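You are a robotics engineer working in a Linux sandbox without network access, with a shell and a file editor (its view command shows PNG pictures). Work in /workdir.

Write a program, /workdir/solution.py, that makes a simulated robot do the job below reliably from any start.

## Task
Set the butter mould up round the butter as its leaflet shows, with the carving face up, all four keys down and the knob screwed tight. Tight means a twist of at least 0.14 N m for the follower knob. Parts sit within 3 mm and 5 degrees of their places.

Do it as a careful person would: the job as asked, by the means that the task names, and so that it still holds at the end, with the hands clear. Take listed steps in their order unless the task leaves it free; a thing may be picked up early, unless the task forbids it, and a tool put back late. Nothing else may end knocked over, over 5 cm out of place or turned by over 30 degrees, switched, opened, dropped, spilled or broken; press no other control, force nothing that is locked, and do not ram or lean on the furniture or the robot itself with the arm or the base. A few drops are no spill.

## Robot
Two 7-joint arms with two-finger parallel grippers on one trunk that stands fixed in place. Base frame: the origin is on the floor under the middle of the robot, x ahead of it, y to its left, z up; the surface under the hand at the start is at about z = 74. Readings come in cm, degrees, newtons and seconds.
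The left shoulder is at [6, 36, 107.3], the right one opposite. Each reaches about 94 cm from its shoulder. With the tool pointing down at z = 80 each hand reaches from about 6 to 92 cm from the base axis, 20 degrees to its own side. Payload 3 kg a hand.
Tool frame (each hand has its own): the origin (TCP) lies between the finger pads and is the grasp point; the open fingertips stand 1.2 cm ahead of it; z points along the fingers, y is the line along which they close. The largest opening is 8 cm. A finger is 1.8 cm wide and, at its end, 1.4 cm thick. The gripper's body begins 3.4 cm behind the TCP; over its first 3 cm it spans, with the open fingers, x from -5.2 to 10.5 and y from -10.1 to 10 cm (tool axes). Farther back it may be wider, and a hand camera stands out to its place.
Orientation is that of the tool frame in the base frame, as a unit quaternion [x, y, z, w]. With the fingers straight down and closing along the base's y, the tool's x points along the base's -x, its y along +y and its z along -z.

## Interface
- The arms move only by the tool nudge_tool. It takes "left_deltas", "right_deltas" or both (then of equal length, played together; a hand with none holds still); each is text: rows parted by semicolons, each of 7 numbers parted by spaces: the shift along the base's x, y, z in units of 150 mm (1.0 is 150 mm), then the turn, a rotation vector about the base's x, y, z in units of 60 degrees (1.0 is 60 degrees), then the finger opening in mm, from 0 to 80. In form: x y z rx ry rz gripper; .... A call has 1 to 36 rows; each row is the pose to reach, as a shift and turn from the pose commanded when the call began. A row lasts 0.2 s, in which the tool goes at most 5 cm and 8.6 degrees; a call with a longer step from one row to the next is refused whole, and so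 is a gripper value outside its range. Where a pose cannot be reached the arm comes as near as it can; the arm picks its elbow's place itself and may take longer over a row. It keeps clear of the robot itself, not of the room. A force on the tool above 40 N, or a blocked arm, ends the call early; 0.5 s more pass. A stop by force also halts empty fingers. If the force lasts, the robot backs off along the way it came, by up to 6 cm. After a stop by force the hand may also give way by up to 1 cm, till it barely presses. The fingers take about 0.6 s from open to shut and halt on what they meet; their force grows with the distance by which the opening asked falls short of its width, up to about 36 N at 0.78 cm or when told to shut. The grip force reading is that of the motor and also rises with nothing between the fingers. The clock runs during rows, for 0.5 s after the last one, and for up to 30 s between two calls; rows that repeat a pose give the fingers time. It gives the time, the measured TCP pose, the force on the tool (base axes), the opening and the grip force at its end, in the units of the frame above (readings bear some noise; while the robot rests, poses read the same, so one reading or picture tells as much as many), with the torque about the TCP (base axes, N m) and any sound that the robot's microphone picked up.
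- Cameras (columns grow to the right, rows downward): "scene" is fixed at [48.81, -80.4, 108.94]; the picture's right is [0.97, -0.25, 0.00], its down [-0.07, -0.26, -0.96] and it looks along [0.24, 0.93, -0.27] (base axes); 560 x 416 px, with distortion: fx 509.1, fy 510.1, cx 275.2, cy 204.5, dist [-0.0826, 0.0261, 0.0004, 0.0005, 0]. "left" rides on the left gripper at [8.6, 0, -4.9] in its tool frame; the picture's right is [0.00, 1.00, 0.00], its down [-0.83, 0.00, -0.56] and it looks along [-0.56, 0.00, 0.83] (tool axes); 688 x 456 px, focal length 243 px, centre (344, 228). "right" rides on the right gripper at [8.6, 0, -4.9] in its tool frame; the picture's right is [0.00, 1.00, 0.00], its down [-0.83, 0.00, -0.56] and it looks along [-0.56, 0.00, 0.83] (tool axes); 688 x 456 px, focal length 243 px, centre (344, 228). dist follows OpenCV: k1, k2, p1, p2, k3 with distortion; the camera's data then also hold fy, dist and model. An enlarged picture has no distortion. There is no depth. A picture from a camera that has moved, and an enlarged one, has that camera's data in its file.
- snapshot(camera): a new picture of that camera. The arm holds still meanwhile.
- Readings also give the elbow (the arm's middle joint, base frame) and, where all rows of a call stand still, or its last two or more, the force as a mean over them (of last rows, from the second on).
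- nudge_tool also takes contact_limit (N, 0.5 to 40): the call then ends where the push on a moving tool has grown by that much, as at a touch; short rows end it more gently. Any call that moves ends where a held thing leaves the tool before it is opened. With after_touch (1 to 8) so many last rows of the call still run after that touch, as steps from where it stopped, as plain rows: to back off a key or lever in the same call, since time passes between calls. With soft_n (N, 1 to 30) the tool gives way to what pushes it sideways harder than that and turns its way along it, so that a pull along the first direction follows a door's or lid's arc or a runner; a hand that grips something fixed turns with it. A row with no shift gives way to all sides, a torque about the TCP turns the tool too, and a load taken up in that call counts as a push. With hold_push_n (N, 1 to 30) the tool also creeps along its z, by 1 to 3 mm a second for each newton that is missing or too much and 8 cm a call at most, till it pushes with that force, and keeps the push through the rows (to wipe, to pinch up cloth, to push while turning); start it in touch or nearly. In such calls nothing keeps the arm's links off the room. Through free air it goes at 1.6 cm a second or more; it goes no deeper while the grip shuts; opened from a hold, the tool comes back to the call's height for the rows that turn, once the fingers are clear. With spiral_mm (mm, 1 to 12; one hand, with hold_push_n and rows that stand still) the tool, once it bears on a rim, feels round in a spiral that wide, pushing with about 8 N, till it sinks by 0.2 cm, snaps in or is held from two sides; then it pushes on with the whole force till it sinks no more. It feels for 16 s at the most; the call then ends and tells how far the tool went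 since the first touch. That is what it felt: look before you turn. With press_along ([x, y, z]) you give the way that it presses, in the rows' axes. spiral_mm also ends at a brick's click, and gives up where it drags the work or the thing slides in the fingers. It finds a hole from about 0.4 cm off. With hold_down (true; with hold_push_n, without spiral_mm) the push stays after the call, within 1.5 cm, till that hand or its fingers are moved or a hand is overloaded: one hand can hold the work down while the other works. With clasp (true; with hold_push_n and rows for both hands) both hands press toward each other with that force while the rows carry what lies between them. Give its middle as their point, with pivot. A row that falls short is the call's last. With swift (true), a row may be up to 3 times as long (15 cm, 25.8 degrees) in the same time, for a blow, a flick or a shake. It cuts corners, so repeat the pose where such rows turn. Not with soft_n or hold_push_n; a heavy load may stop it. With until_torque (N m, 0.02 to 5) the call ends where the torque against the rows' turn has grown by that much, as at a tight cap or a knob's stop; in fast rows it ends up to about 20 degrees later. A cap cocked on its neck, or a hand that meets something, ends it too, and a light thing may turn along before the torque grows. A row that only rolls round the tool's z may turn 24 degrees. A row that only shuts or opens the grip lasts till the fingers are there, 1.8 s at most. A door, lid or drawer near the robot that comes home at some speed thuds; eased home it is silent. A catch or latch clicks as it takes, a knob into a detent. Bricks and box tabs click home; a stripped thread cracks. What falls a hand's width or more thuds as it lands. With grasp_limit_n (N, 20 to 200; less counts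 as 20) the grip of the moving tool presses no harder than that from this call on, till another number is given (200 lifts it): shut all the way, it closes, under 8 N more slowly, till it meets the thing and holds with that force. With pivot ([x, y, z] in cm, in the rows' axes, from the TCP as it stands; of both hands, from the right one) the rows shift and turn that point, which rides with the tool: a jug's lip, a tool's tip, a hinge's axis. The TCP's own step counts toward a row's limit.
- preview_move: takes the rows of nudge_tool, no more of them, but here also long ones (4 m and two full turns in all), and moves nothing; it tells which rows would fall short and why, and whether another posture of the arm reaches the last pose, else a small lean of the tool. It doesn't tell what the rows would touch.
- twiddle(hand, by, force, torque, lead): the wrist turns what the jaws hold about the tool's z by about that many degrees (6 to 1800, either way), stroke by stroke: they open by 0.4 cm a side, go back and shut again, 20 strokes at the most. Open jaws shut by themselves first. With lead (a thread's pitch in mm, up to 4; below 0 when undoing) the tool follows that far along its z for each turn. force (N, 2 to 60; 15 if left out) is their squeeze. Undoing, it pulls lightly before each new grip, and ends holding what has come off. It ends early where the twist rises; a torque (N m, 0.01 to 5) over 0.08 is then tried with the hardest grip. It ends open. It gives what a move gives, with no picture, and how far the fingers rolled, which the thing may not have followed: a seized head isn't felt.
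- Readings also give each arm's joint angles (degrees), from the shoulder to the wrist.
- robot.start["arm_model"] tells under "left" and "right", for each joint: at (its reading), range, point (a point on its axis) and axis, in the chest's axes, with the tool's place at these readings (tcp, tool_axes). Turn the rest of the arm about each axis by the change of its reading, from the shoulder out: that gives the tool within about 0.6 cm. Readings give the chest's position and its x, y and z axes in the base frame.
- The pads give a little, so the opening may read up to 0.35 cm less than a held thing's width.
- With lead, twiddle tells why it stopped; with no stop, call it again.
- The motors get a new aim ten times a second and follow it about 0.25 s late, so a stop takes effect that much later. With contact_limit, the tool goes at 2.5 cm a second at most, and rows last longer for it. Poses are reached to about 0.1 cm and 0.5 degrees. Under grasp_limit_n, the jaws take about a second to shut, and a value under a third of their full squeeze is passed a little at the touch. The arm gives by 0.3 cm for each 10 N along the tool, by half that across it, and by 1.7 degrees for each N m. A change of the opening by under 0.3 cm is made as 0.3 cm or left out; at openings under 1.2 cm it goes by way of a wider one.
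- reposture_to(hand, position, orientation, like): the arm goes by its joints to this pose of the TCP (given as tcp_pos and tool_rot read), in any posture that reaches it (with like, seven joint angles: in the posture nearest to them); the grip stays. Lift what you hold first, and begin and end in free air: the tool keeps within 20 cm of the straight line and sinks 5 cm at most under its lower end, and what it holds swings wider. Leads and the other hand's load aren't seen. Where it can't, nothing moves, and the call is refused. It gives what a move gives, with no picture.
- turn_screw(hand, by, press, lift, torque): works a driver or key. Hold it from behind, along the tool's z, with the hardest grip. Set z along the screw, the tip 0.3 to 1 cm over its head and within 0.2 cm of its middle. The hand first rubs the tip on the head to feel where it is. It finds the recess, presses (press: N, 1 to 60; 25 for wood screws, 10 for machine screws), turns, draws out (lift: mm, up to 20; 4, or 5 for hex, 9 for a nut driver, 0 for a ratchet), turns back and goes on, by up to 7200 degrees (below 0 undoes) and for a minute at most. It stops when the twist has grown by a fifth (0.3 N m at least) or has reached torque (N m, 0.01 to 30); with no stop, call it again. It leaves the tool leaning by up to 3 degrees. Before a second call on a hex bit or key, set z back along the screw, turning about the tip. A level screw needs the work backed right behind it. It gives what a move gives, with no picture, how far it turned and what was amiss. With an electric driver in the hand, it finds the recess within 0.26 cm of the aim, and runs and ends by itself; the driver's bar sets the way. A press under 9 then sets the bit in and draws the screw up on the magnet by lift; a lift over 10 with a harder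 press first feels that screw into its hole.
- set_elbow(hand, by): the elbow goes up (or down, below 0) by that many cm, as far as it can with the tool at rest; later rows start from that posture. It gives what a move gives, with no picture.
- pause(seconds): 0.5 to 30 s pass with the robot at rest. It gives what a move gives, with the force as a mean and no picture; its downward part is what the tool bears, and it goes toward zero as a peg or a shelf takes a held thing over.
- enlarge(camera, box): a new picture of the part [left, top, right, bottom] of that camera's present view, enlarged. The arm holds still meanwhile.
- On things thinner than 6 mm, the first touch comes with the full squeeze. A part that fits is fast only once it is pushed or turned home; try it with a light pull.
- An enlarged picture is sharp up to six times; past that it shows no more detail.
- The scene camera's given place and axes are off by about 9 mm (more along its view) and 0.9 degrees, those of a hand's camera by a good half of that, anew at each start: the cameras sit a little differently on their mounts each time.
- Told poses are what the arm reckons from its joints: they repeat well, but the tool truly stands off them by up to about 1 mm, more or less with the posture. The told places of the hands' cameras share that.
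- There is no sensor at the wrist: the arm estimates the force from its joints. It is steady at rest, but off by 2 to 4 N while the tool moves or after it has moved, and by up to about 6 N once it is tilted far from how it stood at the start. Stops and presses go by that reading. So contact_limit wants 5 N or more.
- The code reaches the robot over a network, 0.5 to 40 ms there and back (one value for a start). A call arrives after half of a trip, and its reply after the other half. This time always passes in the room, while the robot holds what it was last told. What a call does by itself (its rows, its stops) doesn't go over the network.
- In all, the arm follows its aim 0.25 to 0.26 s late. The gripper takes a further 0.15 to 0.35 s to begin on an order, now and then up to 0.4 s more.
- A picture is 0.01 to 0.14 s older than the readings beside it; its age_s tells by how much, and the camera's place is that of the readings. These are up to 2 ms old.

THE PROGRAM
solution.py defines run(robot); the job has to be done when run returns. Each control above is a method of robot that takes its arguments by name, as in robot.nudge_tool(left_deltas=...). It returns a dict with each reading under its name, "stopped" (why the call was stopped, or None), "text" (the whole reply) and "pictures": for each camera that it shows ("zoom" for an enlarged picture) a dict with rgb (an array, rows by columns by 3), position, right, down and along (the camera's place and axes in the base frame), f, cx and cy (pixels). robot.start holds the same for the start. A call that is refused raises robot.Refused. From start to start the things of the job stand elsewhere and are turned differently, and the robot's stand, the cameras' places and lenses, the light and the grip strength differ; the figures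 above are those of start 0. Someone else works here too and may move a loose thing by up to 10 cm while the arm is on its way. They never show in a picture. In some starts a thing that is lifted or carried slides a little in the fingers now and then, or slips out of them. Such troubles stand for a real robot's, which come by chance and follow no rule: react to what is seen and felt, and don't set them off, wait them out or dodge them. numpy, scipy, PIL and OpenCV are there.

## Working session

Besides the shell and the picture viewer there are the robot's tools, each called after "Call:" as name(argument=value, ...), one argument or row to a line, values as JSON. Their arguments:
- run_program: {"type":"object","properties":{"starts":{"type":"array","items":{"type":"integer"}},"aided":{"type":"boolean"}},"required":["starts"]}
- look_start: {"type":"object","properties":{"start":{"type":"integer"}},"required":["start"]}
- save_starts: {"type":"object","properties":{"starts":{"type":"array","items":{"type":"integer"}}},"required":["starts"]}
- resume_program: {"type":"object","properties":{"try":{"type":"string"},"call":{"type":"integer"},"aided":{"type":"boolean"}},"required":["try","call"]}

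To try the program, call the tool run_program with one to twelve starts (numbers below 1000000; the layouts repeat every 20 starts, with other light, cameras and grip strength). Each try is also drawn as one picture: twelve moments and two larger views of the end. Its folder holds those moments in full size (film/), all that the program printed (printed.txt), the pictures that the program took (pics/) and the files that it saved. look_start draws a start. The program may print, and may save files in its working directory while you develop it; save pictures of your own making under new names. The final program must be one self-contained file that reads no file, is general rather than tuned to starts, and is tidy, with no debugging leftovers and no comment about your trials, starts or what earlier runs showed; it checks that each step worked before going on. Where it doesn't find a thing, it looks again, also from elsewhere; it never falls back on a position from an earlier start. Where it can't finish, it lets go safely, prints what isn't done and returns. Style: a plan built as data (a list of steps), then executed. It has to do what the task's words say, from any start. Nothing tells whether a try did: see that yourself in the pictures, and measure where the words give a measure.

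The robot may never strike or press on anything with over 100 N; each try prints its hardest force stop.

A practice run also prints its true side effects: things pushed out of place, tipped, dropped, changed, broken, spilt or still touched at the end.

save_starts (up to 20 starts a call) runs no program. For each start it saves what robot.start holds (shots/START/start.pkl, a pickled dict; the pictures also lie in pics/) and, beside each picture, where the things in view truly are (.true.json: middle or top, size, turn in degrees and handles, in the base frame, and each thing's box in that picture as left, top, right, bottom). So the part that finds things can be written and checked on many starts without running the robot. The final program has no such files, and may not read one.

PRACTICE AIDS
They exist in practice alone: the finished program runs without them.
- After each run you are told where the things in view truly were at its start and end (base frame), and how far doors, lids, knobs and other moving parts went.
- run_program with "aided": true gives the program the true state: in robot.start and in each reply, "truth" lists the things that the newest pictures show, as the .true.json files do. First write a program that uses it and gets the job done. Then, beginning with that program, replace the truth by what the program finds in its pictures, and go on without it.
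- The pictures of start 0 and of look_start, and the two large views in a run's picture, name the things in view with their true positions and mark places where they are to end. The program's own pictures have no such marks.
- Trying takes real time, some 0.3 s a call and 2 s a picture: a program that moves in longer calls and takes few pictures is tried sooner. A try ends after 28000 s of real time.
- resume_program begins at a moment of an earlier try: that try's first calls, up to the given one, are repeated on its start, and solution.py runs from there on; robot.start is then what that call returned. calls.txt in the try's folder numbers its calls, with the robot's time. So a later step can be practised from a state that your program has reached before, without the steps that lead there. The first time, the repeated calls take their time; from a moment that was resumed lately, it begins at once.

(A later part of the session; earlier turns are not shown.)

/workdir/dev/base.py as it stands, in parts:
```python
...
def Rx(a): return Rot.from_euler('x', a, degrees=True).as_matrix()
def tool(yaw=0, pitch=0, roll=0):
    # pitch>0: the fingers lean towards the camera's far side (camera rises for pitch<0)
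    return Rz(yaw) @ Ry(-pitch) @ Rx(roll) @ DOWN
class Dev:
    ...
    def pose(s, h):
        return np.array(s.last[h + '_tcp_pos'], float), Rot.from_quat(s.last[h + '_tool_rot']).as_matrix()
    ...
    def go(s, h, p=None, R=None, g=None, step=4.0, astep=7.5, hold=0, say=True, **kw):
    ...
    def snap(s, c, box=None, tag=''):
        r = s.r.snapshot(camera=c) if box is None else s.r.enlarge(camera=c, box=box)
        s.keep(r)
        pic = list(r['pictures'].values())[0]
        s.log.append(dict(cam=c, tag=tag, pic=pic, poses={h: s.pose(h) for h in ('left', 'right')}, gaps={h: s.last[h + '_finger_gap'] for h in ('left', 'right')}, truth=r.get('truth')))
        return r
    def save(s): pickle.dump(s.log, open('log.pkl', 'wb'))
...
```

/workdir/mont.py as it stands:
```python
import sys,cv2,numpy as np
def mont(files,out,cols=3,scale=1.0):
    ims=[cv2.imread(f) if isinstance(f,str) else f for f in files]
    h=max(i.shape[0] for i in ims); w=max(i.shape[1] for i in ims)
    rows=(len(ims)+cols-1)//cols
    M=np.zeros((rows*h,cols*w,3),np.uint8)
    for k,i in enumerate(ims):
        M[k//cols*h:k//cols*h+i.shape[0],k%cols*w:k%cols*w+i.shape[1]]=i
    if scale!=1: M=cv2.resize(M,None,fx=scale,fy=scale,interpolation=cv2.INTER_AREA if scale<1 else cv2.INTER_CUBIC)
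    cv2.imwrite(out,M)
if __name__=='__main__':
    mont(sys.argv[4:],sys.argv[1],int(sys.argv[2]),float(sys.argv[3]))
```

View /workdir/v/a.png

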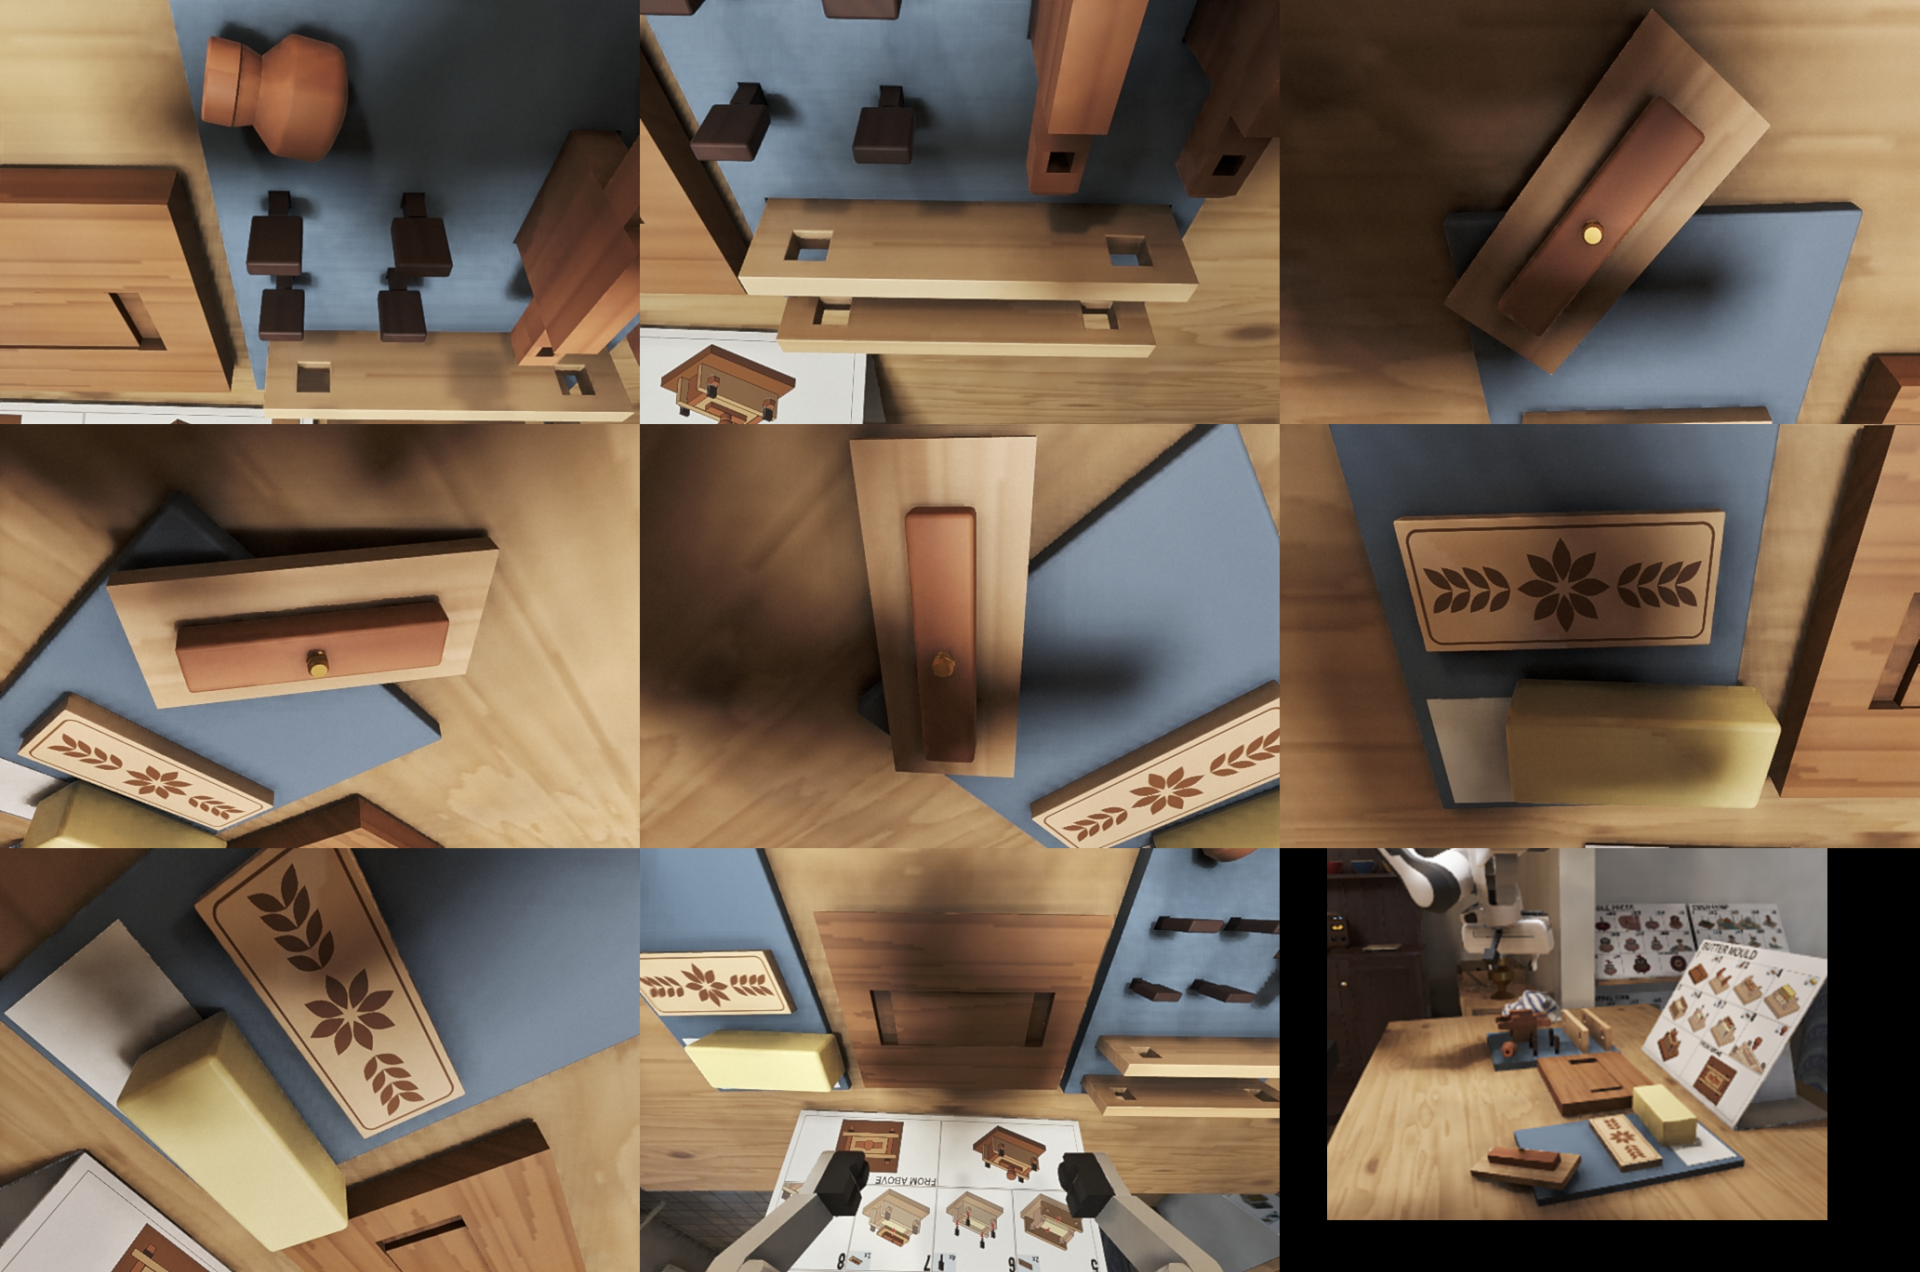

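```bash
cd /workdir; cat > dev/e2.py <<'E'
def run(robot):
    d = Dev(robot)
    d.go('right', [55, -12, 92], tool(0))
    def view(h, tgt, yaw, dist, pitch=0, tag=''):
        R = tool(yaw, pitch)
        cam = np.array([8.6, 0, -4.9]); al = np.array([-0.56, 0, 0.83])
        p = np.array(tgt) - R @ (cam + al * dist)
        d.go(h, p, R)
    view('left', [53, -12, 99], -90, 40, 56)
    for yaw, g in ((0, 80), (0, 20), (45, 20), (90, 20), (90, 80), (90, 55), (135, 55), (-90, 0)):
        d.go('right', [55, -12, 92], tool(yaw), g, hold=4)
        d.snap('left', [234, 148, 454, 308], 'grip')
        if yaw in (0, 90) and g < 80: d.snap('left', [290, 228, 400, 300], 'gripz')
        d.snap('right', None, 'own')
    d.go('right', [55, -12, 92], tool(0), 40)
    # repeatability of small moves
    for dx in (0.05, 0.1, 0.02, -0.05, -0.1, 0.2, 0, 0):
        p, R = d.pose('right')
        d.go('right', p + [dx, 0, 0], R)
    for a in (0.2, 0.3, -0.2, -0.3):
        p, R = d.pose('right')
        d.go('right', p, Rx(a) @ R)
    print(robot.preview_move(right_deltas='3 0 0 0 0 0 80; 3 0 0 0 0 3 80')['text'])
    print(robot.pause(seconds=1)['text'])
    d.save()
E
cat dev/base.py dev/e2.py > solution.py
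```

```text
(no output)
```

Call:
run_program(
  starts=[0],
)

```text
start 0: the program ran to its end; ended at 38 s after 44 calls; force stops 0; side effects: none; picture: runs/005_start0/film.png
truly, at the start (base frame, cm): mould sole middle [74.6, -0.9, 75.4], turned -90.0 degrees; mould end middle [65.7, 34.4, 78.5], turned -91.0 degrees; mould side middle [77.6, 25.3, 78.0], turned -91.0 degrees; mould end middle [65.6, 28.4, 78.5], turned -91.0 degrees; mould side middle [83.1, 25.2, 78.0], turned -91.0 degrees; mould key middle [71.1, 21.8, 77.2], turned -91.0 degrees; mould key middle [71.0, 15.8, 77.2], turned -91.0 degrees; mould key middle [66.1, 21.9, 77.2], turned -91.0 degrees; mould key middle [66.0, 15.9, 77.2], turned -91.0 degrees; carved print plate middle [71.3, -25.4, 75.8], turned -89.0 degrees; butter block middle [79.2, -21.8, 77.4], turned -93.0 degrees; mould follower middle [56.5, -28.2, 76.8], turned -39.0 degrees; follower knob middle [60.2, 16.2, 77.6], turned 74.0 degrees; mould rack middle [71.1, 25.3, 74.9], turned -91.0 degrees; mould parts board middle [71.3, -25.4, 74.6], turned -89.0 degrees
truly, at the end (base frame, cm): mould sole middle [74.6, -0.9, 75.4], turned -90.0 degrees; mould end middle [65.7, 34.4, 78.5], turned -91.0 degrees; mould side middle [77.6, 25.3, 78.0], turned -91.0 degrees; mould end middle [65.6, 28.4, 78.5], turned -91.0 degrees; mould side middle [83.1, 25.2, 78.0], turned -91.0 degrees; mould key middle [71.1, 21.8, 77.2], turned -91.0 degrees; mould key middle [71.0, 15.8, 77.2], turned -91.0 degrees; mould key middle [66.1, 21.9, 77.2], turned -91.0 degrees; mould key middle [66.0, 15.9, 77.2], turned -91.0 degrees; carved print plate middle [71.3, -25.4, 75.8], turned -89.0 degrees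; butter block middle [79.2, -21.8, 77.4], turned -93.0 degrees; mould follower middle [56.5, -28.2, 76.8], turned -39.0 degrees; follower knob middle [60.2, 16.2, 77.6], turned 74.0 degrees; mould parts board middle [71.3, -25.4, 74.6], turned -89.0 degrees; mould rack middle [71.1, 25.3, 74.9], turned -91.0 degrees
the tool's z of: [330.0, 0.0]"]
right t 31.8 at [ 55.16 -12.03  91.99] err [-0.1  -0.04  0.  ] [0. 0. 0.] F [0.5, 0.8, -0.2] T [-0.14, -0.15, 0.17] gap 4.0 0.1 stop None pics [] ["right joints allow a turn about the tool's z of: [320.0, 0.0]"]
right t 32.5 at [ 55.16 -12.04  91.97] err [ 0.   -0.01 -0.02] [0. 0. 0.] F [0.2, 0.7, 0.0] T [-0.14, -0.18, 0.18] gap 4.0 0.1 stop None pics [] ["right joints allow a turn about the tool's z of: [320.0, 0.0]"]
right t 33.3 at [ 55.16 -12.04  91.98] err [0.   0.   0.01] [0. 0. 0.] F [0.3, 0.7, -0.2] T [-0.15, -0.17, 0.17] gap 4.0 0.0 stop None pics [] ["right joints allow a turn about the tool's z of: [320.0, 0.0]"]
right t 34.0 at [ 55.16 -12.04  91.98] err [0. 0. 0.] [-0.2 -0.   0. ] F [0.4, 0.8, -0.1] T [-0.15, -0.16, 0.18] gap 4.0 0.1 stop None pics [] ["right joints allow a turn about the tool's z of: [320.0, 0.0]"]
right t 34.9 at [ 55.17 -11.98  91.98] err [0.01 0.06 0.  ] [ 0.2  -0.11 -0.57] F [0.2, 0.5, -0.8] T [-0.22, -0.19, 0.14] gap 4.0 0.0 stop None pics [] ["right joints allow a turn about the tool's z of: [320.0, 0.0]"]
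right t 35.7 at [ 55.15 -11.95  91.98] err [-0.02  0.03  0.  ] [ 0.04 -0.02  0.16] F [0.3, 0.4, -0.8] T [-0.21, -0.18, 0.15] gap 4.0 0.1 stop None pics [] ["right joints allow a turn about the tool's z of: [320.0, 0.0]"]
right t 36.4 at [ 55.17 -11.97  91.98] err [ 0.02 -0.02  0.  ] [-0.04  0.13 -0.16] F [-0.2, 0.8, -0.5] T [-0.26, -0.23, 0.07] gap 4.0 0.1 stop None pics [] ["right joints allow a turn about the tool's z of: [320.0, 0.0]"]
right hand would fall short: row 1, 2 (row 1: joint 2, 7 at its end (1 is at the shoulder); short by 44.8 cm and 0.0 degrees; no clear posture reaches the last pose from here)
t: 38.0
left_tcp_pos: [53.04, 19.23, 103.36]
left_tool_rot: [0.623, 0.627, -0.33, 0.331]
left_ft_force: [-1.9, -1.9, -0.7]
left_mean force: [-1.92, -1.92, -0.65]
left_wrist_torque: [-0.04, 0.08, 0.33]
left_finger_gap: 7.99
left_grip_force: 0.0
left_joint angles: [25.9, -4.0, -21.8, 136.7, 64.6, 63.7, -125.5]
left_elbow: [12.2, 36.41, 139.39]
right_tcp_pos: [55.16, -11.97, 91.98]
right_tool_rot: [0.637, 0.771, -0.001, 0.0]
right_ft_force: [-0.3, 0.8, -0.7]
right_mean force: [-0.38, 0.83, -0.61]
right_wrist_torque: [-0.26, -0.23, 0.06]
right_finger_gap: 4.0
right_grip_force: 0.0
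right_joint angles: [-47.1, 98.4, 100.5, 120.5, -92.0, 103.4, -208.5]
right_elbow: [33.39, -53.5, 104.19]
chest position: [0.01, 0.01, 107.3]
chest axes: [[1.0, 0.0, 0.0], [0.0, 1.0, 0.0], [0.0, 0.0, 1.0]]
```

```bash
cd /workdir; cut -c1-250 runs/005_start0/printed.txt | head -18; python3 mont.py v/a.png 3 0.93 $(ls runs/005_start0/pics/*zoom.png | head -9)
```

```text
right t 1.6 at [ 55.01 -12.    92.06] err [0.01 0.   0.06] [0.   0.11 0.  ] F [-0.2, 0.4, -0.2] T [-0.35, -0.32, 0.16] gap 7.99 0.0 stop None pics [] ["right joints allow a turn about the tool's z of: [90.0, -270.0]"]
left t 4.9 at [ 53.    19.23 103.39] err [0.   0.05 0.01] [ 0.26 -0.07  0.04] F [-2.0, -1.8, -1.0] T [-0.1, 0.1, 0.31] gap 7.99 0.0 stop None pics [] ["left joints allow a turn about the tool's z of: [80.0, -240.0]"]
right t 6.5 at [ 54.98 -12.01  92.02] err [-0.02 -0.01  0.02] [0. 0. 0.] F [0.6, -0.1, -1.2] T [-0.1, -0.16, 0.15] gap 7.99 0.1 stop None pics [] ["right joints allow a turn about the tool's z of: [90.0, -270.0]"]
right t 8.6 at [ 55.07 -11.95  91.96] err [ 0.07  0.05 -0.04] [0. 0. 0.] F [1.2, -0.2, -1.1] T [-0.07, -0.13, 0.08] gap 2.03 0.1 stop None pics [] ["right joints allow a turn about the tool's z of: [90.0, -270.0]"]
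right t 11.4 at [ 55.04 -12.03  92.03] err [ 0.04 -0.03  0.03] [ 0.    0.   -0.08] F [0.5, 0.5, -0.3] T [-0.09, -0.16, 0.09] gap 2.03 0.0 stop None pics [] ["right joints allow a turn about the tool's z of: [140.0, -200.0]"]
right t 14.3 at [ 54.98 -11.97  91.97] err [-0.02  0.03 -0.03] [-0.16  0.    0.16] F [0.4, 0.4, -1.2] T [-0.03, -0.31, 0.13] gap 2.03 0.0 stop None pics [] ["right joints allow a turn about the tool's z of: [180.0, -180.0]"]
right t 16.0 at [ 54.99 -11.99  92.03] err [-0.01  0.01  0.03] [ 0.32 -0.16  0.08] F [-0.4, 0.3, -1.5] T [-0.03, -0.32, 0.08] gap 7.96 0.0 stop None pics [] ["right joints allow a turn about the tool's z of: [180.0, -180.0]"]
right t 17.6 at [ 55.   -11.98  92.02] err [0.   0.02 0.02] [-0.16  0.    0.08] F [-0.7, 0.0, -1.5] T [-0.07, -0.3, 0.11] gap 5.45 0.0 stop None pics [] ["right joints allow a turn about the tool's z of: [180.0, -180.0]"]
right t 20.4 at [ 54.98 -12.02  92.  ] err [-0.02 -0.02  0.  ] [-0.32  0.13 -0.18] F [-0.6, 0.1, -1.3] T [-0.12, -0.24, 0.08] gap 5.45 0.1 stop None pics [] ["right joints allow a turn about the tool's z of: [230.0, -110.0]"]
right t 25.6 at [ 54.97 -12.01  91.91] err [-0.03 -0.01 -0.09] [-0.32  0.16 -0.  ] F [-1.3, 1.4, -0.7] T [-0.22, -0.39, 0.08] gap 0.0 28.0 stop None pics [] ["right joints allow a turn about the tool's z of: [360.0, 0.0]"]
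right t 27.2 at [ 55.01 -12.01  91.98] err [ 0.01 -0.01 -0.02] [ -0.12   0.   -78.55] F [-0.3, 0.5, -1.4] T [-0.04, -0.33, 0.09] gap 4.0 0.0 stop None pics [] ['right hand out of reach, approached as far as the arm can: row 3 (row 3: joint 7 at its e
right t 27.9 at [ 55.08 -12.02  91.99] err [ 0.02 -0.01  0.01] [0. 0. 0.] F [-0.8, 0.0, -1.4] T [-0.05, -0.38, 0.14] gap 4.0 0.1 stop None pics [] ["right joints allow a turn about the tool's z of: [320.0, 0.0]"]
right t 28.7 at [ 55.17 -12.06  91.98] err [-0.01 -0.04 -0.01] [-0.   -0.   -0.57] F [-1.0, -0.2, -1.7] T [-0.1, -0.39, 0.14] gap 4.0 0.0 stop None pics [] ["right joints allow a turn about the tool's z of: [330.0, 0.0]"]
right t 29.6 at [ 55.15 -12.12  91.88] err [-0.04 -0.06 -0.1 ] [0.   0.   0.16] F [-0.2, 0.1, -1.5] T [-0.09, -0.29, 0.25] gap 4.0 0.0 stop None pics [] ["right joints allow a turn about the tool's z of: [330.0, 0.0]"]
right t 30.3 at [ 55.12 -11.99  91.97] err [0.02 0.13 0.09] [0. 0. 0.] F [0.2, 0.6, -0.3] T [-0.07, -0.13, 0.26] gap 4.0 0.0 stop None pics [] ["right joints allow a turn about the tool's z of: [320.0, 0.0]"]
right t 31.1 at [ 55.06 -11.99  91.99] err [0.04 0.   0.02] [0.   0.   0.41] F [0.7, 1.1, -0.1] T [-0.15, -0.23, 0.18] gap 4.0 0.1 stop None pics [] ["right joints allow a turn about the tool's z of: [330.0, 0.0]"]
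right t 31.8 at [ 55.16 -12.03  91.99] err [-0.1  -0.04  0.  ] [0. 0. 0.] F [0.5, 0.8, -0.2] T [-0.14, -0.15, 0.17] gap 4.0 0.1 stop None pics [] ["right joints allow a turn about the tool's z of: [320.0, 0.0]"]
right t 32.5 at [ 55.16 -12.04  91.97] err [ 0.   -0.01 -0.02] [0. 0. 0.] F [0.2, 0.7, 0.0] T [-0.14, -0.18, 0.18] gap 4.0 0.1 stop None pics [] ["right joints allow a turn about the tool's z of: [320.0, 0.0]"]
```

View /workdir/v/a.png

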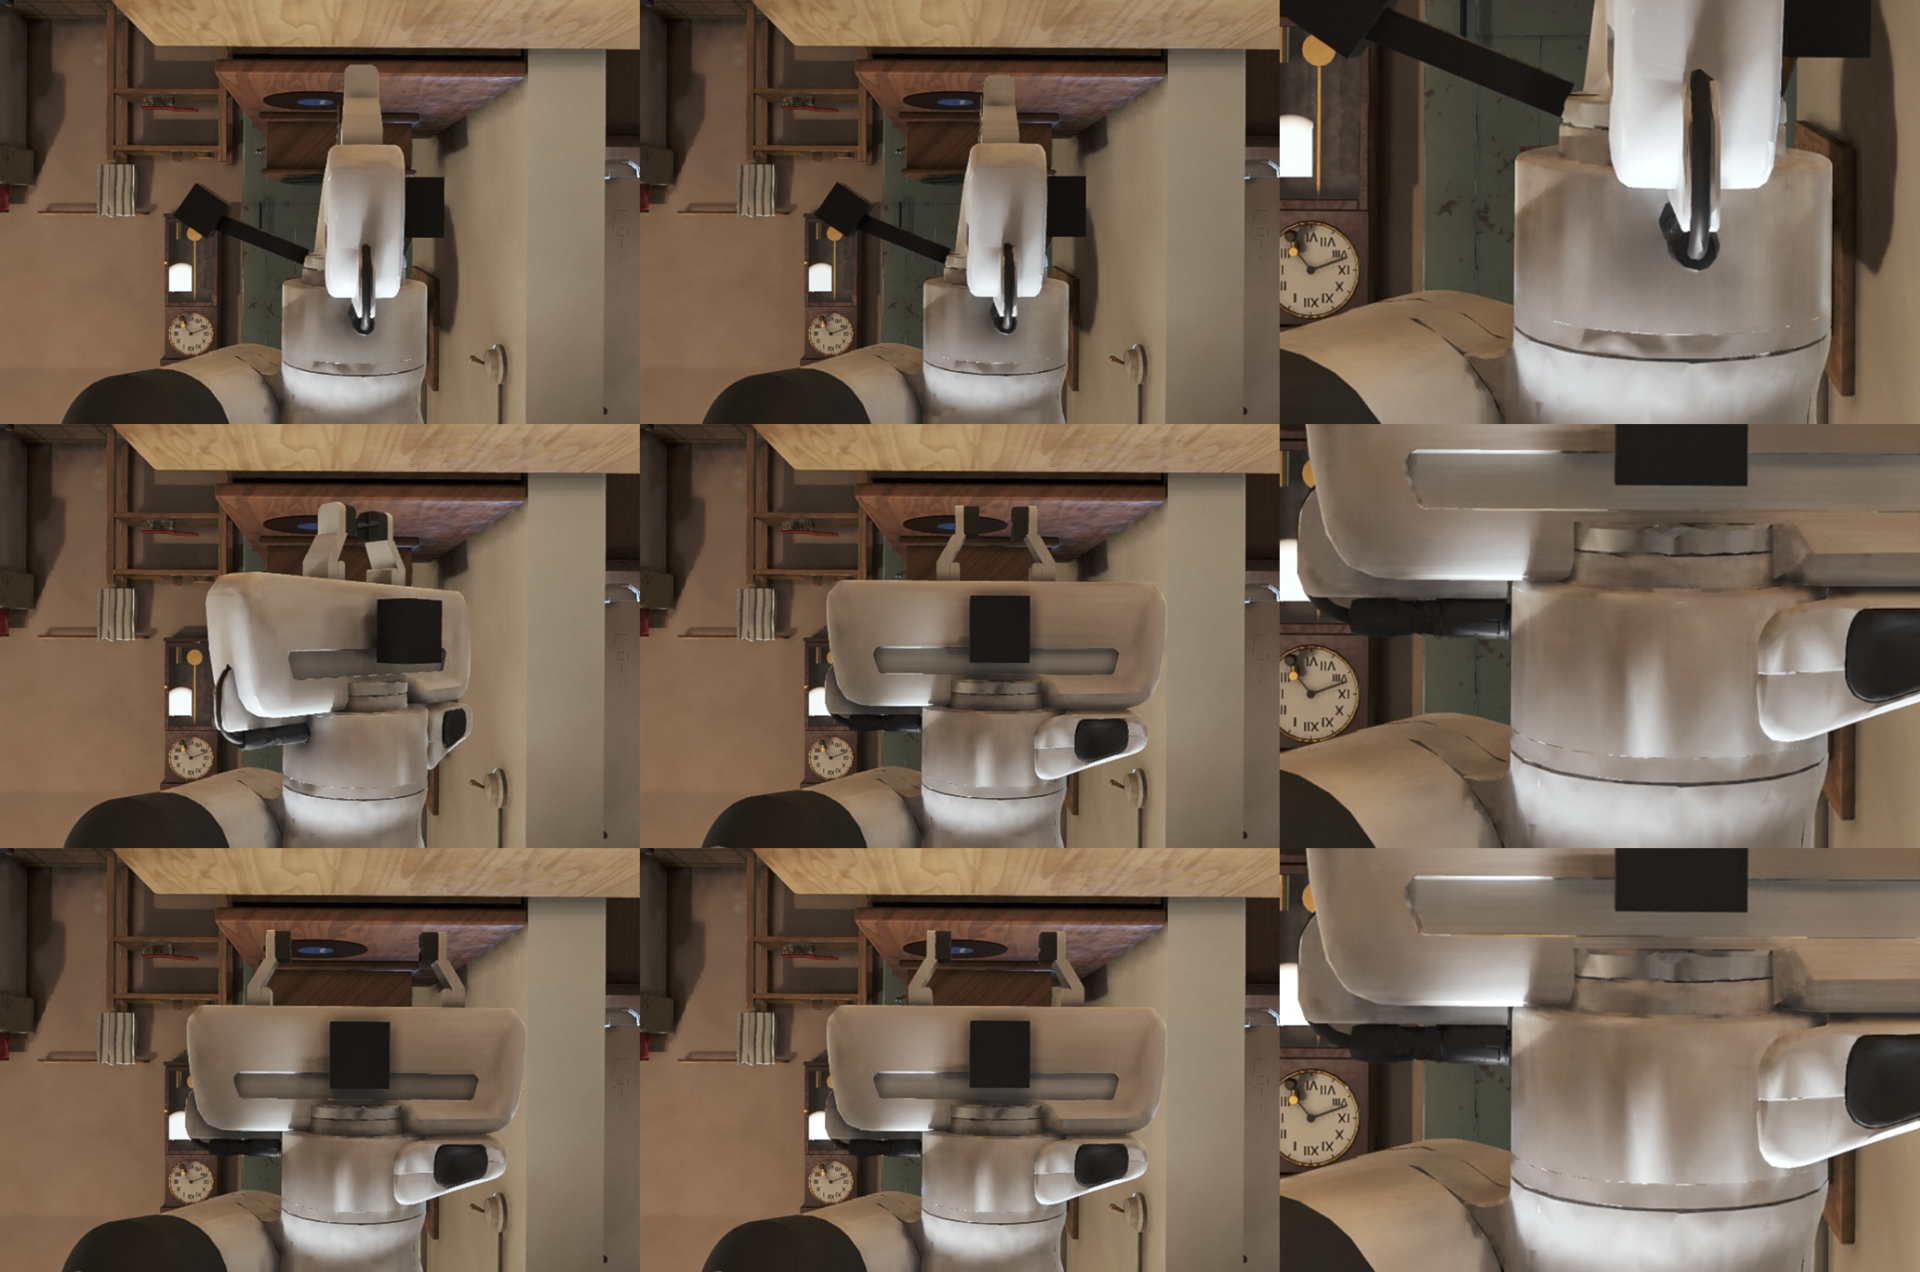

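```bash
cd /workdir; mkdir -p src; cat > src/a_geom.py <<'E'
"""Sets up the butter mould: ends, print plate, butter, sides, keys, follower, knob.

Lengths are in cm and angles in degrees unless a name says otherwise. A pose is a 4x4 matrix.
"""
import itertools

import cv2
import numpy as np
from scipy.spatial import ConvexHull
from scipy.spatial.transform import Rotation

X, Y, Z = np.eye(3)


# ---------------------------------------------------------------- poses

def rot(axis, degrees):
    return Rotation.from_rotvec(np.radians(degrees) * np.asarray(axis, float)).as_matrix()


def rotvec(R):
    """Rotation vector in degrees."""
    return Rotation.from_matrix(R).as_rotvec(degrees=True)


def pose(p=(0, 0, 0), R=np.eye(3)):
    T = np.eye(4)
    T[:3, :3], T[:3, 3] = R, p
    return T


def flat(x, y, z, yaw=0.0):
    return pose((x, y, z), rot(Z, yaw))


def inv(T):
    return pose(-T[:3, :3].T @ T[:3, 3], T[:3, :3].T)


def apply(T, points):
    return np.asarray(points, float) @ T[:3, :3].T + T[:3, 3]


def shifted(T, by):
    return pose(T[:3, 3] + by, T[:3, :3])


def moved(T, step):
    """T shifted by step[:3] and turned about its own origin by step[3:], in base axes."""
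    return pose(T[:3, 3] + step[:3], rot(step[3:], 1.0) @ T[:3, :3])


def step_between(A, B):
    return np.r_[B[:3, 3] - A[:3, 3], rotvec(B[:3, :3] @ A[:3, :3].T)]


def yaw_of(T):
    return np.degrees(np.arctan2(T[1, 0], T[0, 0]))


def tilt_of(T):
    return np.degrees(np.arccos(np.clip(T[2, 2], -1, 1)))


def unit(v):
    v = np.asarray(v, float)
    return v / np.maximum(np.linalg.norm(v, axis=-1, keepdims=True), 1e-12)


def size(v):
    return float(np.linalg.norm(v))


# ---------------------------------------------------------------- shapes

class Solid:
    """A convex piece, given by points on its hull."""

    def __init__(self, points):
        self.hull = ConvexHull(np.asarray(points, float))
        self.corners = self.hull.points[self.hull.vertices]
        _, first = np.unique(self.hull.equations.round(4) + 0.0, axis=0, return_index=True)
        self.planes = self.hull.equations[first]
        self.centre = (self.corners.min(0) + self.corners.max(0)) / 2
        self.radius = np.linalg.norm(self.corners - self.centre, axis=1).max()

    def distance(self, points):
        """Signed distance; a little too small off edges and corners."""
        return (points @ self.planes[:, :3].T + self.planes[:, 3]).max(-1)

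    def edges(self):
        hull = self.hull
        for i, others in enumerate(hull.neighbors):
            for k, j in enumerate(others):
                n1, n2 = hull.equations[i, :3], hull.equations[j, :3]
                if i < j and n1 @ n2 < 0.9999:
                    a, b = hull.points[np.delete(hull.simplices[i], k)]
                    yield a, b, n1, n2

    def hides(self, eye, points):
        """Which of the points lie behind this piece as seen from the eye."""
        rays = points - eye
        reach = np.linalg.norm(rays, axis=1)
        rays = rays / reach[:, None]
        off = self.centre - eye
        near = np.flatnonzero(off @ off - (rays @ off) ** 2 < self.radius ** 2)
        slope = rays[near] @ self.planes[:, :3].T
        slope[np.abs(slope) < 1e-9] = 1e-9
        t = -(self.planes[:, :3] @ eye + self.planes[:, 3]) / slope
        enter = np.where(slope < 0, t, 0).max(1)
        leave = np.minimum(np.where(slope > 0, t, 1e9).min(1), reach[near])
        hidden = np.zeros(len(points), bool)
        hidden[near] = leave - enter > 0.06
        return hidden


def span(v):
    return (-v, v) if np.isscalar(v) else v


def corners(x, y, z):
    """Corners of a box; a single number stands for the span from minus to plus it."""
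    return np.array(list(itertools.product(span(x), span(y), span(z))), float)


def box(x, y, z):
    return Solid(corners(x, y, z))


def rounded_box(x, y, z, radius):
    inner = corners(*[(span(v)[0] + radius, span(v)[1] - radius) for v in (x, y, z)])
    ball = unit([d for d in itertools.product((0, 0.58, 1), repeat=3) if max(d) == 1])
    return Solid([c + radius * np.sign(c - inner.mean(0)) * d for c in inner for d in ball])


def circle(radius, z, n=24):
    a = np.arange(n) * 2 * np.pi / n
    return np.c_[radius * np.cos(a), radius * np.sin(a), np.full(n, z)]


def lathe(*profile):
    return Solid(np.vstack([circle(r, z) for r, z in profile]))


class Shape:
    """Convex pieces, and points along the edges that a picture of them can show."""

    def __init__(self, solids, spacing, marks=()):
        self.solids = solids
        self.corners = np.vstack([s.corners for s in solids])
        rows = []
        edges = [e for s in solids for e in s.edges()]
        for a, b, n1, n2 in edges:
            rows += [np.r_[p, unit(b - a), n1, n2, w] for p, w in self._along(a, b, spacing)]
        rows = np.array(rows)
        rows = rows[self._on_crease(rows[:, :3], rows[:, 3:6]) | (np.sum(rows[:, 6:9] * rows[:, 9:12], 1) > 0.82)]
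        for loop, normal in marks:
            for a, b in zip(loop, np.roll(loop, -1, 0)):
                rows = np.vstack([rows] + [np.r_[p, unit(b - a), normal, -normal, w] for p, w in self._along(a, b, spacing)])
        rows = rows[np.sort(np.unique(rows[:, :3].round(3) + 0.0, axis=0, return_index=True)[1])]
        self.points, self.tangents, self.n1, self.n2 = rows[:, :12].reshape(-1, 4, 3).transpose(1, 0, 2)
        self.weights = rows[:, 12]
        self.smooth = np.sum(self.n1 * self.n2, 1) > 0.82

    @staticmethod
    def _along(a, b, spacing):
        n = max(1, round(size(b - a) / spacing))
        return [(a + (b - a) * (k + 0.5) / n, min(1.0, size(b - a) / n / spacing)) for k in range(n)]

    def _on_crease(self, points, tangents):
        """False where two pieces join flush, so that no edge shows."""
        u = unit(np.cross(tangents, [0.31, 0.53, 0.79]))
        v = np.cross(tangents, u)
        ring = circle(0.01, 0, 48)
        probes = points[:, None] + ring[:, :1] * u[:, None] + ring[:, 1:2] * v[:, None]
        share = (self.distance(probes) < 1e-6).mean(1)
        return (np.abs(share - 0.5) > 0.05) & (share < 0.95)

    def distance(self, points):
        return np.min([s.distance(points) for s in self.solids], axis=0)

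    def hides(self, eye, points):
        return np.any([s.hides(eye, points) for s in self.solids], axis=0)

    def outline(self, eye):
        """Indices of the edge points that the eye sees, were nothing else in the way."""
        rays = self.points - eye
        rim = np.sum(rays * self.n1, 1) * np.sum(rays * self.n2, 1) < 0
        index = np.flatnonzero(rim | ~self.smooth)
        return index[~self.hides(eye, self.points[index])]
E
cat > src/b_parts.py <<'E'


# ---------------------------------------------------------------- the parts
# Each has its origin in the middle of its foot and its x along the mould's length.

def sole_shape():
    solids = [box(12, 9.2, (0, 1.8)), box(6.95, 3.05, (1.8, 2.5))]
    for s in (-1, 1):
        solids += [box(12, (3.05 * s, 9.2 * s), (1.8, 2.8)), box((8.85 * s, 12 * s), 3.05, (1.8, 2.8))]
    return Shape(solids, 0.6)


def end_shape():
    solids = [box(0.9, 3.0, (0, 7.4))]
    z = (4.4, 6.2)
    for s in (-1, 1):
        solids += [box(0.9, (3.0 * s, 4.4 * s), z), box((0.45 * s, 0.9 * s), (4.4, 5.3), z),
                   box((0.45 * s, 0.9 * s), (-4.4, -5.3), z),
                   Solid(np.vstack([corners(0.9, (5.3 * s, 6.2 * s), z), corners(0.6, (6.2 * s, 6.6 * s), (4.7, 5.9))]))]
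    return Shape(solids, 0.35)


def side_shape():
    z = (3.35, 5.25)
    solids = [box(10.8, 0.7, (0, z[0])), box(10.8, 0.7, (z[1], 6.4)), box(6.95, 0.7, z)]
    solids += [box((8.85 * s, 10.8 * s), 0.7, z) for s in (-1, 1)]
    return Shape(solids, 0.5)


def key_shape():
    shaft = Solid(np.vstack([corners(0.4, 0.4, (0.5, 2.6)), corners(0.2, 0.2, (0, 0.5))]))
    return Shape([shaft, rounded_box(1.1, 0.4, (2.6, 5.6), 0.12)], 0.25)


def plate_shape():
    return Shape([box(6.9, 2.9, (0, 1.2))], 0.5)


def butter_shape():
    return Shape([rounded_box(6.5, 2.7, (0, 4.2), 0.3)], 0.5)


def follower_shape():
    return Shape([box(6.85, 2.9, (0, 1.2)), rounded_box(4.5, 1.0, (1.0, 2.6), 0.15), lathe((0.3, 2.6), (0.3, 3.3))], 0.5)


def knob_shape():
    solids = [lathe((1.05, 0), (1.2, 0.15), (1.2, 1.0)), lathe((1.2, 1.0), (1.0, 1.6)),
              lathe((1.0, 1.6), (1.7, 2.4), (1.8, 3.4), (1.5, 4.1), (0.8, 4.4))]
    return Shape(solids, 0.3)


SHAPES = {"sole": sole_shape(), "end": end_shape(), "side": side_shape(), "key": key_shape(),
          "plate": plate_shape(), "butter": butter_shape(), "follower": follower_shape(), "knob": knob_shape(),
          "rack": Shape([box(12.5, 14.5, (0, 1.8))], 0.8), "board": Shape([box(9, 14.5, (0, 1.2))], 0.8)}
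FINGER = Shape([box(1.1, (-0.1, 1.6), (-1.0, 1.3)),
                Solid(np.vstack([corners(1.2, (0, 1.7), (-1.2, -0.9)), corners(1.5, (0.2, 2.9), (-4.0, -2.6))]))], 0.7)


class Thing:
    def __init__(self, kind, T):
        self.kind, self.shape, self.T = kind, SHAPES[kind], T

    @property
    def p(self):
        return self.T[:3, 3]
E
cat > src/c_vision.py <<'E'


# ---------------------------------------------------------------- seeing

class Mount:
    """How a hand's camera truly sits, as a correction to its told pose (in the camera's axes)."""

    def __init__(self):
        self.error = np.zeros(6)


class View:
    """One picture of a hand's camera, with the pose and opening of that hand."""

    def __init__(self, picture, mount, tool, gap):
        axes = Rotation.from_matrix(np.array([picture[k] for k in ("right", "down", "along")]).T).as_matrix()
        self.told = pose(picture["position"], axes)
        self.f, self.middle = picture["f"], np.array([picture["cx"], picture["cy"]]) - 0.5
        self.rgb = np.asarray(picture["rgb"])[..., :3]
        self.smooth = cv2.GaussianBlur(self.rgb.astype(np.float32), (0, 0), 0.8)
        self.mount, self.tool, self.gap = mount, tool, gap
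        self.error = np.zeros(6)

    @property
    def T(self):
        return self.told @ moved(np.eye(4), self.mount.error + self.error)

    def project(self, points):
        q = apply(inv(self.T), points)
        return q[..., :2] / np.maximum(q[..., 2:], 0.1) * self.f + self.middle

    def rays(self, pixels):
        xy = (np.asarray(pixels, float) - self.middle) / self.f
        return np.concatenate([xy, np.ones_like(xy[..., :1])], -1) @ self.T[:3, :3].T

    def on_level(self, pixels, z):
        rays, eye = self.rays(pixels), self.T[:3, 3]
        return eye + rays * ((z - eye[2]) / np.minimum(rays[..., 2:], -1e-3))

    def shows(self, points, others=(), margin=4):
        """Which points are in the picture and behind neither the fingers nor the other things."""
        pixels = self.project(points)
        seen = np.all((pixels > margin) & (pixels < np.array(self.rgb.shape[1::-1]) - 1 - margin), axis=1)
        blockers = [(t.shape, t.T) for t in others] + [(FINGER, self.tool @ T) for T in finger_poses(self.gap)]
        for shape, T in blockers:
            seen[seen] = ~shape.hides(apply(inv(T), self.T[:3, 3]), apply(inv(T), points[seen]))
        return seen

    def edge_points(self, thing, others=()):
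        index = thing.shape.outline(apply(inv(thing.T), self.T[:3, 3]))
        return index[self.shows(apply(thing.T, thing.shape.points[index]), [t for t in others if t is not thing])]

    def across(self, points, tangents):
        """Pixels of edge points, and the unit normals of their edges in the picture."""
        pixels = self.project(points)
        along = unit(self.project(points + 0.01 * tangents) - pixels)
        return pixels, along[..., ::-1] * [-1, 1]

    def edge_strength(self, pixels, normals, reach):
        """Offsets along the normals, and how much of an edge lies at each (0 to 1)."""
        offsets = np.arange(-reach - 1, reach + 1.01, 0.5)
        line = pixels[:, None] + offsets[:, None] * normals[:, None]
        colours = 0
        for aside in (-2.0, 0.0, 2.0):
            at = (line + aside * (normals[:, ::-1] * [1, -1])[:, None]).astype(np.float32)
            colours = colours + cv2.remap(self.smooth, at[..., 0], at[..., 1], cv2.INTER_LINEAR,
                                          borderMode=cv2.BORDER_REPLICATE) / 3
        level = cv2.blur(colours, (13, 1))[:, 1:-1] + 12
        change = contrast((colours[:, 2:] - colours[:, :-2]) / level)
        return offsets[1:-1], np.linalg.norm(change, axis=-1)


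def finger_poses(gap):
    return [pose((0, gap / 2, 0)), pose((0, -gap / 2, 0), rot(Z, 180))]


def contrast(change):
    """Relative changes of red, green and blue as one of brightness and two of hue, which count more."""
    return change @ np.array([[0.4, 2.0, 0.0], [0.4, -2.0, -1.0], [0.2, 0.0, 1.0]], np.float32)


def match_edges(view, thing, index, tolerance):
    """For each edge point the likeliest edge of the picture: its pixel, normal and weight."""
    points = apply(thing.T, thing.shape.points[index])
    pixels, normals = view.across(points, thing.shape.tangents[index] @ thing.T[:3, :3].T)
    scale = view.f / np.linalg.norm(points - view.T[:3, 3], axis=1)
    sigma = np.maximum(tolerance * scale, 1.2)
    offsets, strength = view.edge_strength(pixels, normals, min(40, np.ceil(2.5 * sigma.max())))
    before, here, after = strength[:, :-2], strength[:, 1:-1], strength[:, 2:]
    merit = (here >= before) * (here > after) * here ** 2 / (here ** 2 + 0.05 ** 2) * here ** 0.25
    merit = merit * np.exp(-0.5 * (offsets[1:-1] / sigma[:, None]) ** 2)
    k = (np.arange(len(index)), merit.argmax(1))
    bend = np.minimum(before[k] - 2 * here[k] + after[k], -1e-9)
    offset = offsets[1:-1][k[1]] + np.clip(0.25 * (before[k] - after[k]) / bend, -0.25, 0.25)
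    weight = here[k] ** 2 / (here[k] ** 2 + 0.04 ** 2) * (merit[k] > 0.01)
    return pixels + offset[:, None] * normals, normals, weight * thing.shape.weights[index], sigma


class Prior:
    """What is known of a thing's pose before a fit: its spread along and about the given axes."""

    def __init__(self, T, shift, turn, axes=np.eye(3)):
        self.T = T
        frame = np.kron(np.eye(2), axes)
        self.information = frame @ np.diag(np.r_[np.broadcast_to(shift, 3), np.broadcast_to(turn, 3)] ** -2.0) @ frame.T


def fit(views, priors, others=(), tolerances=(0.4, 0.2, 0.1, 0.05), calibrate=False, arm_error=0.04):
    """Moves the things (the keys of priors) until their edges lie on those of the pictures.

    With several views each may shift by the arm's error; with calibrate the cameras' mounts are fitted too.
    Returns for each thing the share of its visible edges that were found, and their number.
    """
    things = list(priors)
    scene = things + [t for t in others if t not in priors]
    spreads = {v: np.repeat([arm_error, 1.5 * arm_error], 3) for v in views if len(views) > 1}
    spreads.update({v.mount: np.repeat([0.5, 0.6], 3) for v in views if calibrate})
    slot = {x: slice(6 * i, 6 * i + 6) for i, x in enumerate(things + list(spreads))}
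    for stage, tolerance in enumerate(tolerances):
        if stage % 2 == 0:
            visible = {(v, t): v.edge_points(t, scene) for v in views for t in things}
        for _ in range(2):
            matches = [(v, t, i) + match_edges(v, t, i, tolerance) for (v, t), i in visible.items() if len(i)]
            for _ in range(3):
                support = fit_step(matches, priors, spreads, slot)
    return support


def fit_step(matches, priors, spreads, slot):
    H, g = np.zeros((6 * len(slot),) * 2), np.zeros(6 * len(slot))
    found = {t: np.zeros(2) for t in priors}
    for view, thing, index, pixels, normals, weight, sigma in matches:
        T = view.T
        points = apply(thing.T, thing.shape.points[index])
        q = apply(inv(T), points)
        miss = np.sum((pixels - view.project(points)) * normals, 1)
        pull = np.c_[normals, -np.sum(normals * q[:, :2], 1) / q[:, 2]] * view.f / q[:, 2:]
        push = pull @ T[:3, :3].T
        J = np.zeros((len(index), len(g)))
        J[:, slot[thing]] = np.c_[push, np.radians(np.cross(points - thing.p, push))]
        for x in (view, view.mount):
            if x in slot:
                J[:, slot[x]] = -np.c_[pull, np.radians(np.cross(q, pull))]
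        w = weight / (1 + (miss / (0.6 * sigma)) ** 2) ** 2 / np.maximum(sigma, 1.5) ** 2
        H += J.T @ (J * w[:, None])
        g += J.T @ (w * miss)
        found[thing] += np.sum(weight * (np.abs(miss) < 0.9 * sigma)), thing.shape.weights[index].sum()
    for thing, prior in priors.items():
        H[slot[thing], slot[thing]] += prior.information
        g[slot[thing]] += prior.information @ step_between(thing.T, prior.T)
    for x, spread in spreads.items():
        H[slot[x], slot[x]] += np.diag(spread ** -2.0)
        g[slot[x]] -= x.error / spread ** 2
    step = np.linalg.solve(H, g)
    for thing in priors:
        thing.T = moved(thing.T, step[slot[thing]])
    for x in spreads:
        x.error = x.error + step[slot[x]]
    return {t: (hits / max(count, 1.0), count) for t, (hits, count) in found.items()}
E
cat > dev/vt.py <<'E'
import sys,pickle,time,glob
sys.path.insert(0,'/workdir')
for f in sorted(glob.glob('/workdir/src/[a-e]_*.py')): exec(compile(open(f).read(),f,'exec'))
from mont import mont
np.set_printoptions(precision=3,suppress=True,linewidth=170)
KIND={'mould sole':'sole','mould end':'end','mould side':'side','mould key':'key','carved print plate':'plate','butter block':'butter','mould follower':'follower','follower knob':'knob','mould rack':'rack','mould parts board':'board'}
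TR=pickle.load(open('/workdir/truths.pkl','rb'))
def true_things(lst):
    out=[]
    for t in lst:
        if t['name'] in KIND:
            c=t['centre']; out.append(Thing(KIND[t['name']],flat(c[0],c[1],c[2]-t['size'][2]/2,t['yaw'])))
            out[-1].tilt=t['tilt']
    return out
def draw(v,things,scale=1,others=(),gain=1.0):
    im=cv2.resize(np.clip(255*(v.rgb[...,::-1]/255.)**(1/gain),0,255).astype(np.uint8),None,fx=scale,fy=scale,interpolation=cv2.INTER_CUBIC)
    for t in things:
        i=v.edge_points(t,list(things)+list(others))
        for p in v.project(apply(t.T,t.shape.points[i])):
            q=(p+0.5)*scale-0.5
            cv2.circle(im,(int(q[0]*16),int(q[1]*16)),14,(0,255,0),-1,cv2.LINE_AA,4)
    return im
def load_views(path,mounts):
    out=[]
    for l in pickle.load(open(path,'rb')):
        h=l['cam']
        if h=='scene': continue
        v=View(l['pic'],mounts[h],pose(*l['poses'][h]),l['gaps'][h]); v.tag=l['tag']; v.hand=h; v.log=l; out.append(v)
    return out
E
cat > dev/m1.py <<'E'
exec(open('/workdir/dev/vt.py').read())
M={'left':Mount(),'right':Mount()}
V=load_views('runs/004_start0/log.pkl',M)
th=true_things(TR[0])
for t in th: print(t.kind,len(t.shape.points))
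use=[t for t in th if t.kind not in('knob','follower')]
t0=time.time()
pri={t:Prior(t.T,(0.1,0.1,0.05),(0.1,0.1,1)) for t in use}
print({k.kind:np.round(v,2) for k,v in fit([v for v in V if not v.tag.endswith('z')],pri,th,(0.8,0.6,0.4,0.2,0.1),True).items()})
print(time.time()-t0,M['left'].error,M['right'].error)
print({k.kind:np.round(v,2) for k,v in fit(V,pri,th,(0.2,0.1,0.05),True).items()})
print(time.time()-t0,M['left'].error,M['right'].error)
for t in use: print(t.kind,step_between(pri[t].T,t.T))
for v in V[1::2]: print(v.tag,v.error)
mont([draw(V[i],use,1.4,gain=1.5) for i in (7,9,19,21)],'v/a.png',2)
E
python3 dev/m1.py
```

```text
sole 512
end 416
side 324
end 416
side 324
key 828
key 828
key 828
key 828
plate 168
butter 1176
follower 1032
knob 660
rack 276
board 236
{'sole': array([   0.78, 4041.22]), 'end': array([   0.82, 1371.98]), 'side': array([   0.88, 1541.45]), 'key': array([  0.78, 468.08]), 'plate': array([   0.81, 1209.01]), 'butter': array([  0.84, 832.27]), 'rack': array([  0.95, 883.  ]), 'board': array([  0.76, 943.  ])}
10.009370565414429 [-0.194 -0.352  0.504 -0.049 -0.197 -0.251] [ 0.242  0.03   0.2   -0.165  0.126  0.369]
{'sole': array([   0.77, 5860.64]), 'end': array([   0.81, 2500.77]), 'side': array([   0.85, 1917.08]), 'key': array([  0.77, 742.01]), 'plate': array([   0.82, 1778.44]), 'butter': array([   0.82, 1163.65]), 'rack': array([   0.93, 1320.  ]), 'board': array([   0.74, 1401.  ])}
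23.47952961921692 [-0.184 -0.361  0.501 -0.06  -0.199 -0.257] [ 0.24   0.039  0.203 -0.151  0.149  0.371]
sole [-0.026  0.064 -0.007 -0.006 -0.037 -0.437]
end [-0.031  0.102  0.058  0.058 -0.001  0.421]
side [ 0.003  0.066  0.004  0.01  -0.103  0.356]
end [ 0.015  0.09   0.057 -0.054 -0.046  0.36 ]
side [-0.039  0.111  0.007 -0.021 -0.056  0.255]
key [-0.03   0.148 -0.031 -0.015 -0.016 -0.118]
key [ 0.004  0.135 -0.021  0.002 -0.02   0.252]
key [-0.048  0.077 -0.028 -0.001 -0.037 -0.203]
key [-0.016  0.067 -0.001  0.005 -0.037  0.318]
plate [-0.028  0.051  0.044  0.006 -0.012  0.207]
butter [ 0.023  0.051 -0.003  0.027 -0.006  0.602]
rack [-0.008  0.14  -0.    -0.001 -0.033  0.389]
board [-0.007  0.059 -0.059  0.022  0.007  0.293]
solez [-0.014 -0.003 -0.016 -0.006 -0.021 -0.01 ]
solez [-0.006  0.005  0.018 -0.008 -0.015 -0.003]
solez [ 0.005  0.003 -0.014 -0.006  0.003  0.01 ]
solez [-0.008 -0.011  0.033 -0.016  0.002 -0.003]
endz [ 0.045  0.028  0.003 -0.04   0.01   0.037]
endz [ 0.008  0.009 -0.003 -0.017  0.008 -0.003]
endz [ 0.002 -0.008  0.004  0.005 -0.009 -0.006]
endz [ 0.01  -0.009  0.019  0.012  0.031 -0.019]
keyz [-0.009 -0.016 -0.018  0.024 -0.008  0.018]
keyz [-0.017 -0.018 -0.015  0.004 -0.032  0.007]
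sidez [-0.013 -0.007 -0.001  0.016  0.    -0.035]
folz [ 0.011 -0.017 -0.01   0.017  0.018  0.004]
folz [ 0.004 -0.    -0.012 -0.006  0.021 -0.021]
folz [ 0.008 -0.005 -0.027 -0.001  0.016  0.012]
platez [ 0.002  0.033  0.019 -0.013 -0.001 -0.024]
platez [-0.032  0.004  0.019 -0.005 -0.04   0.019]
```

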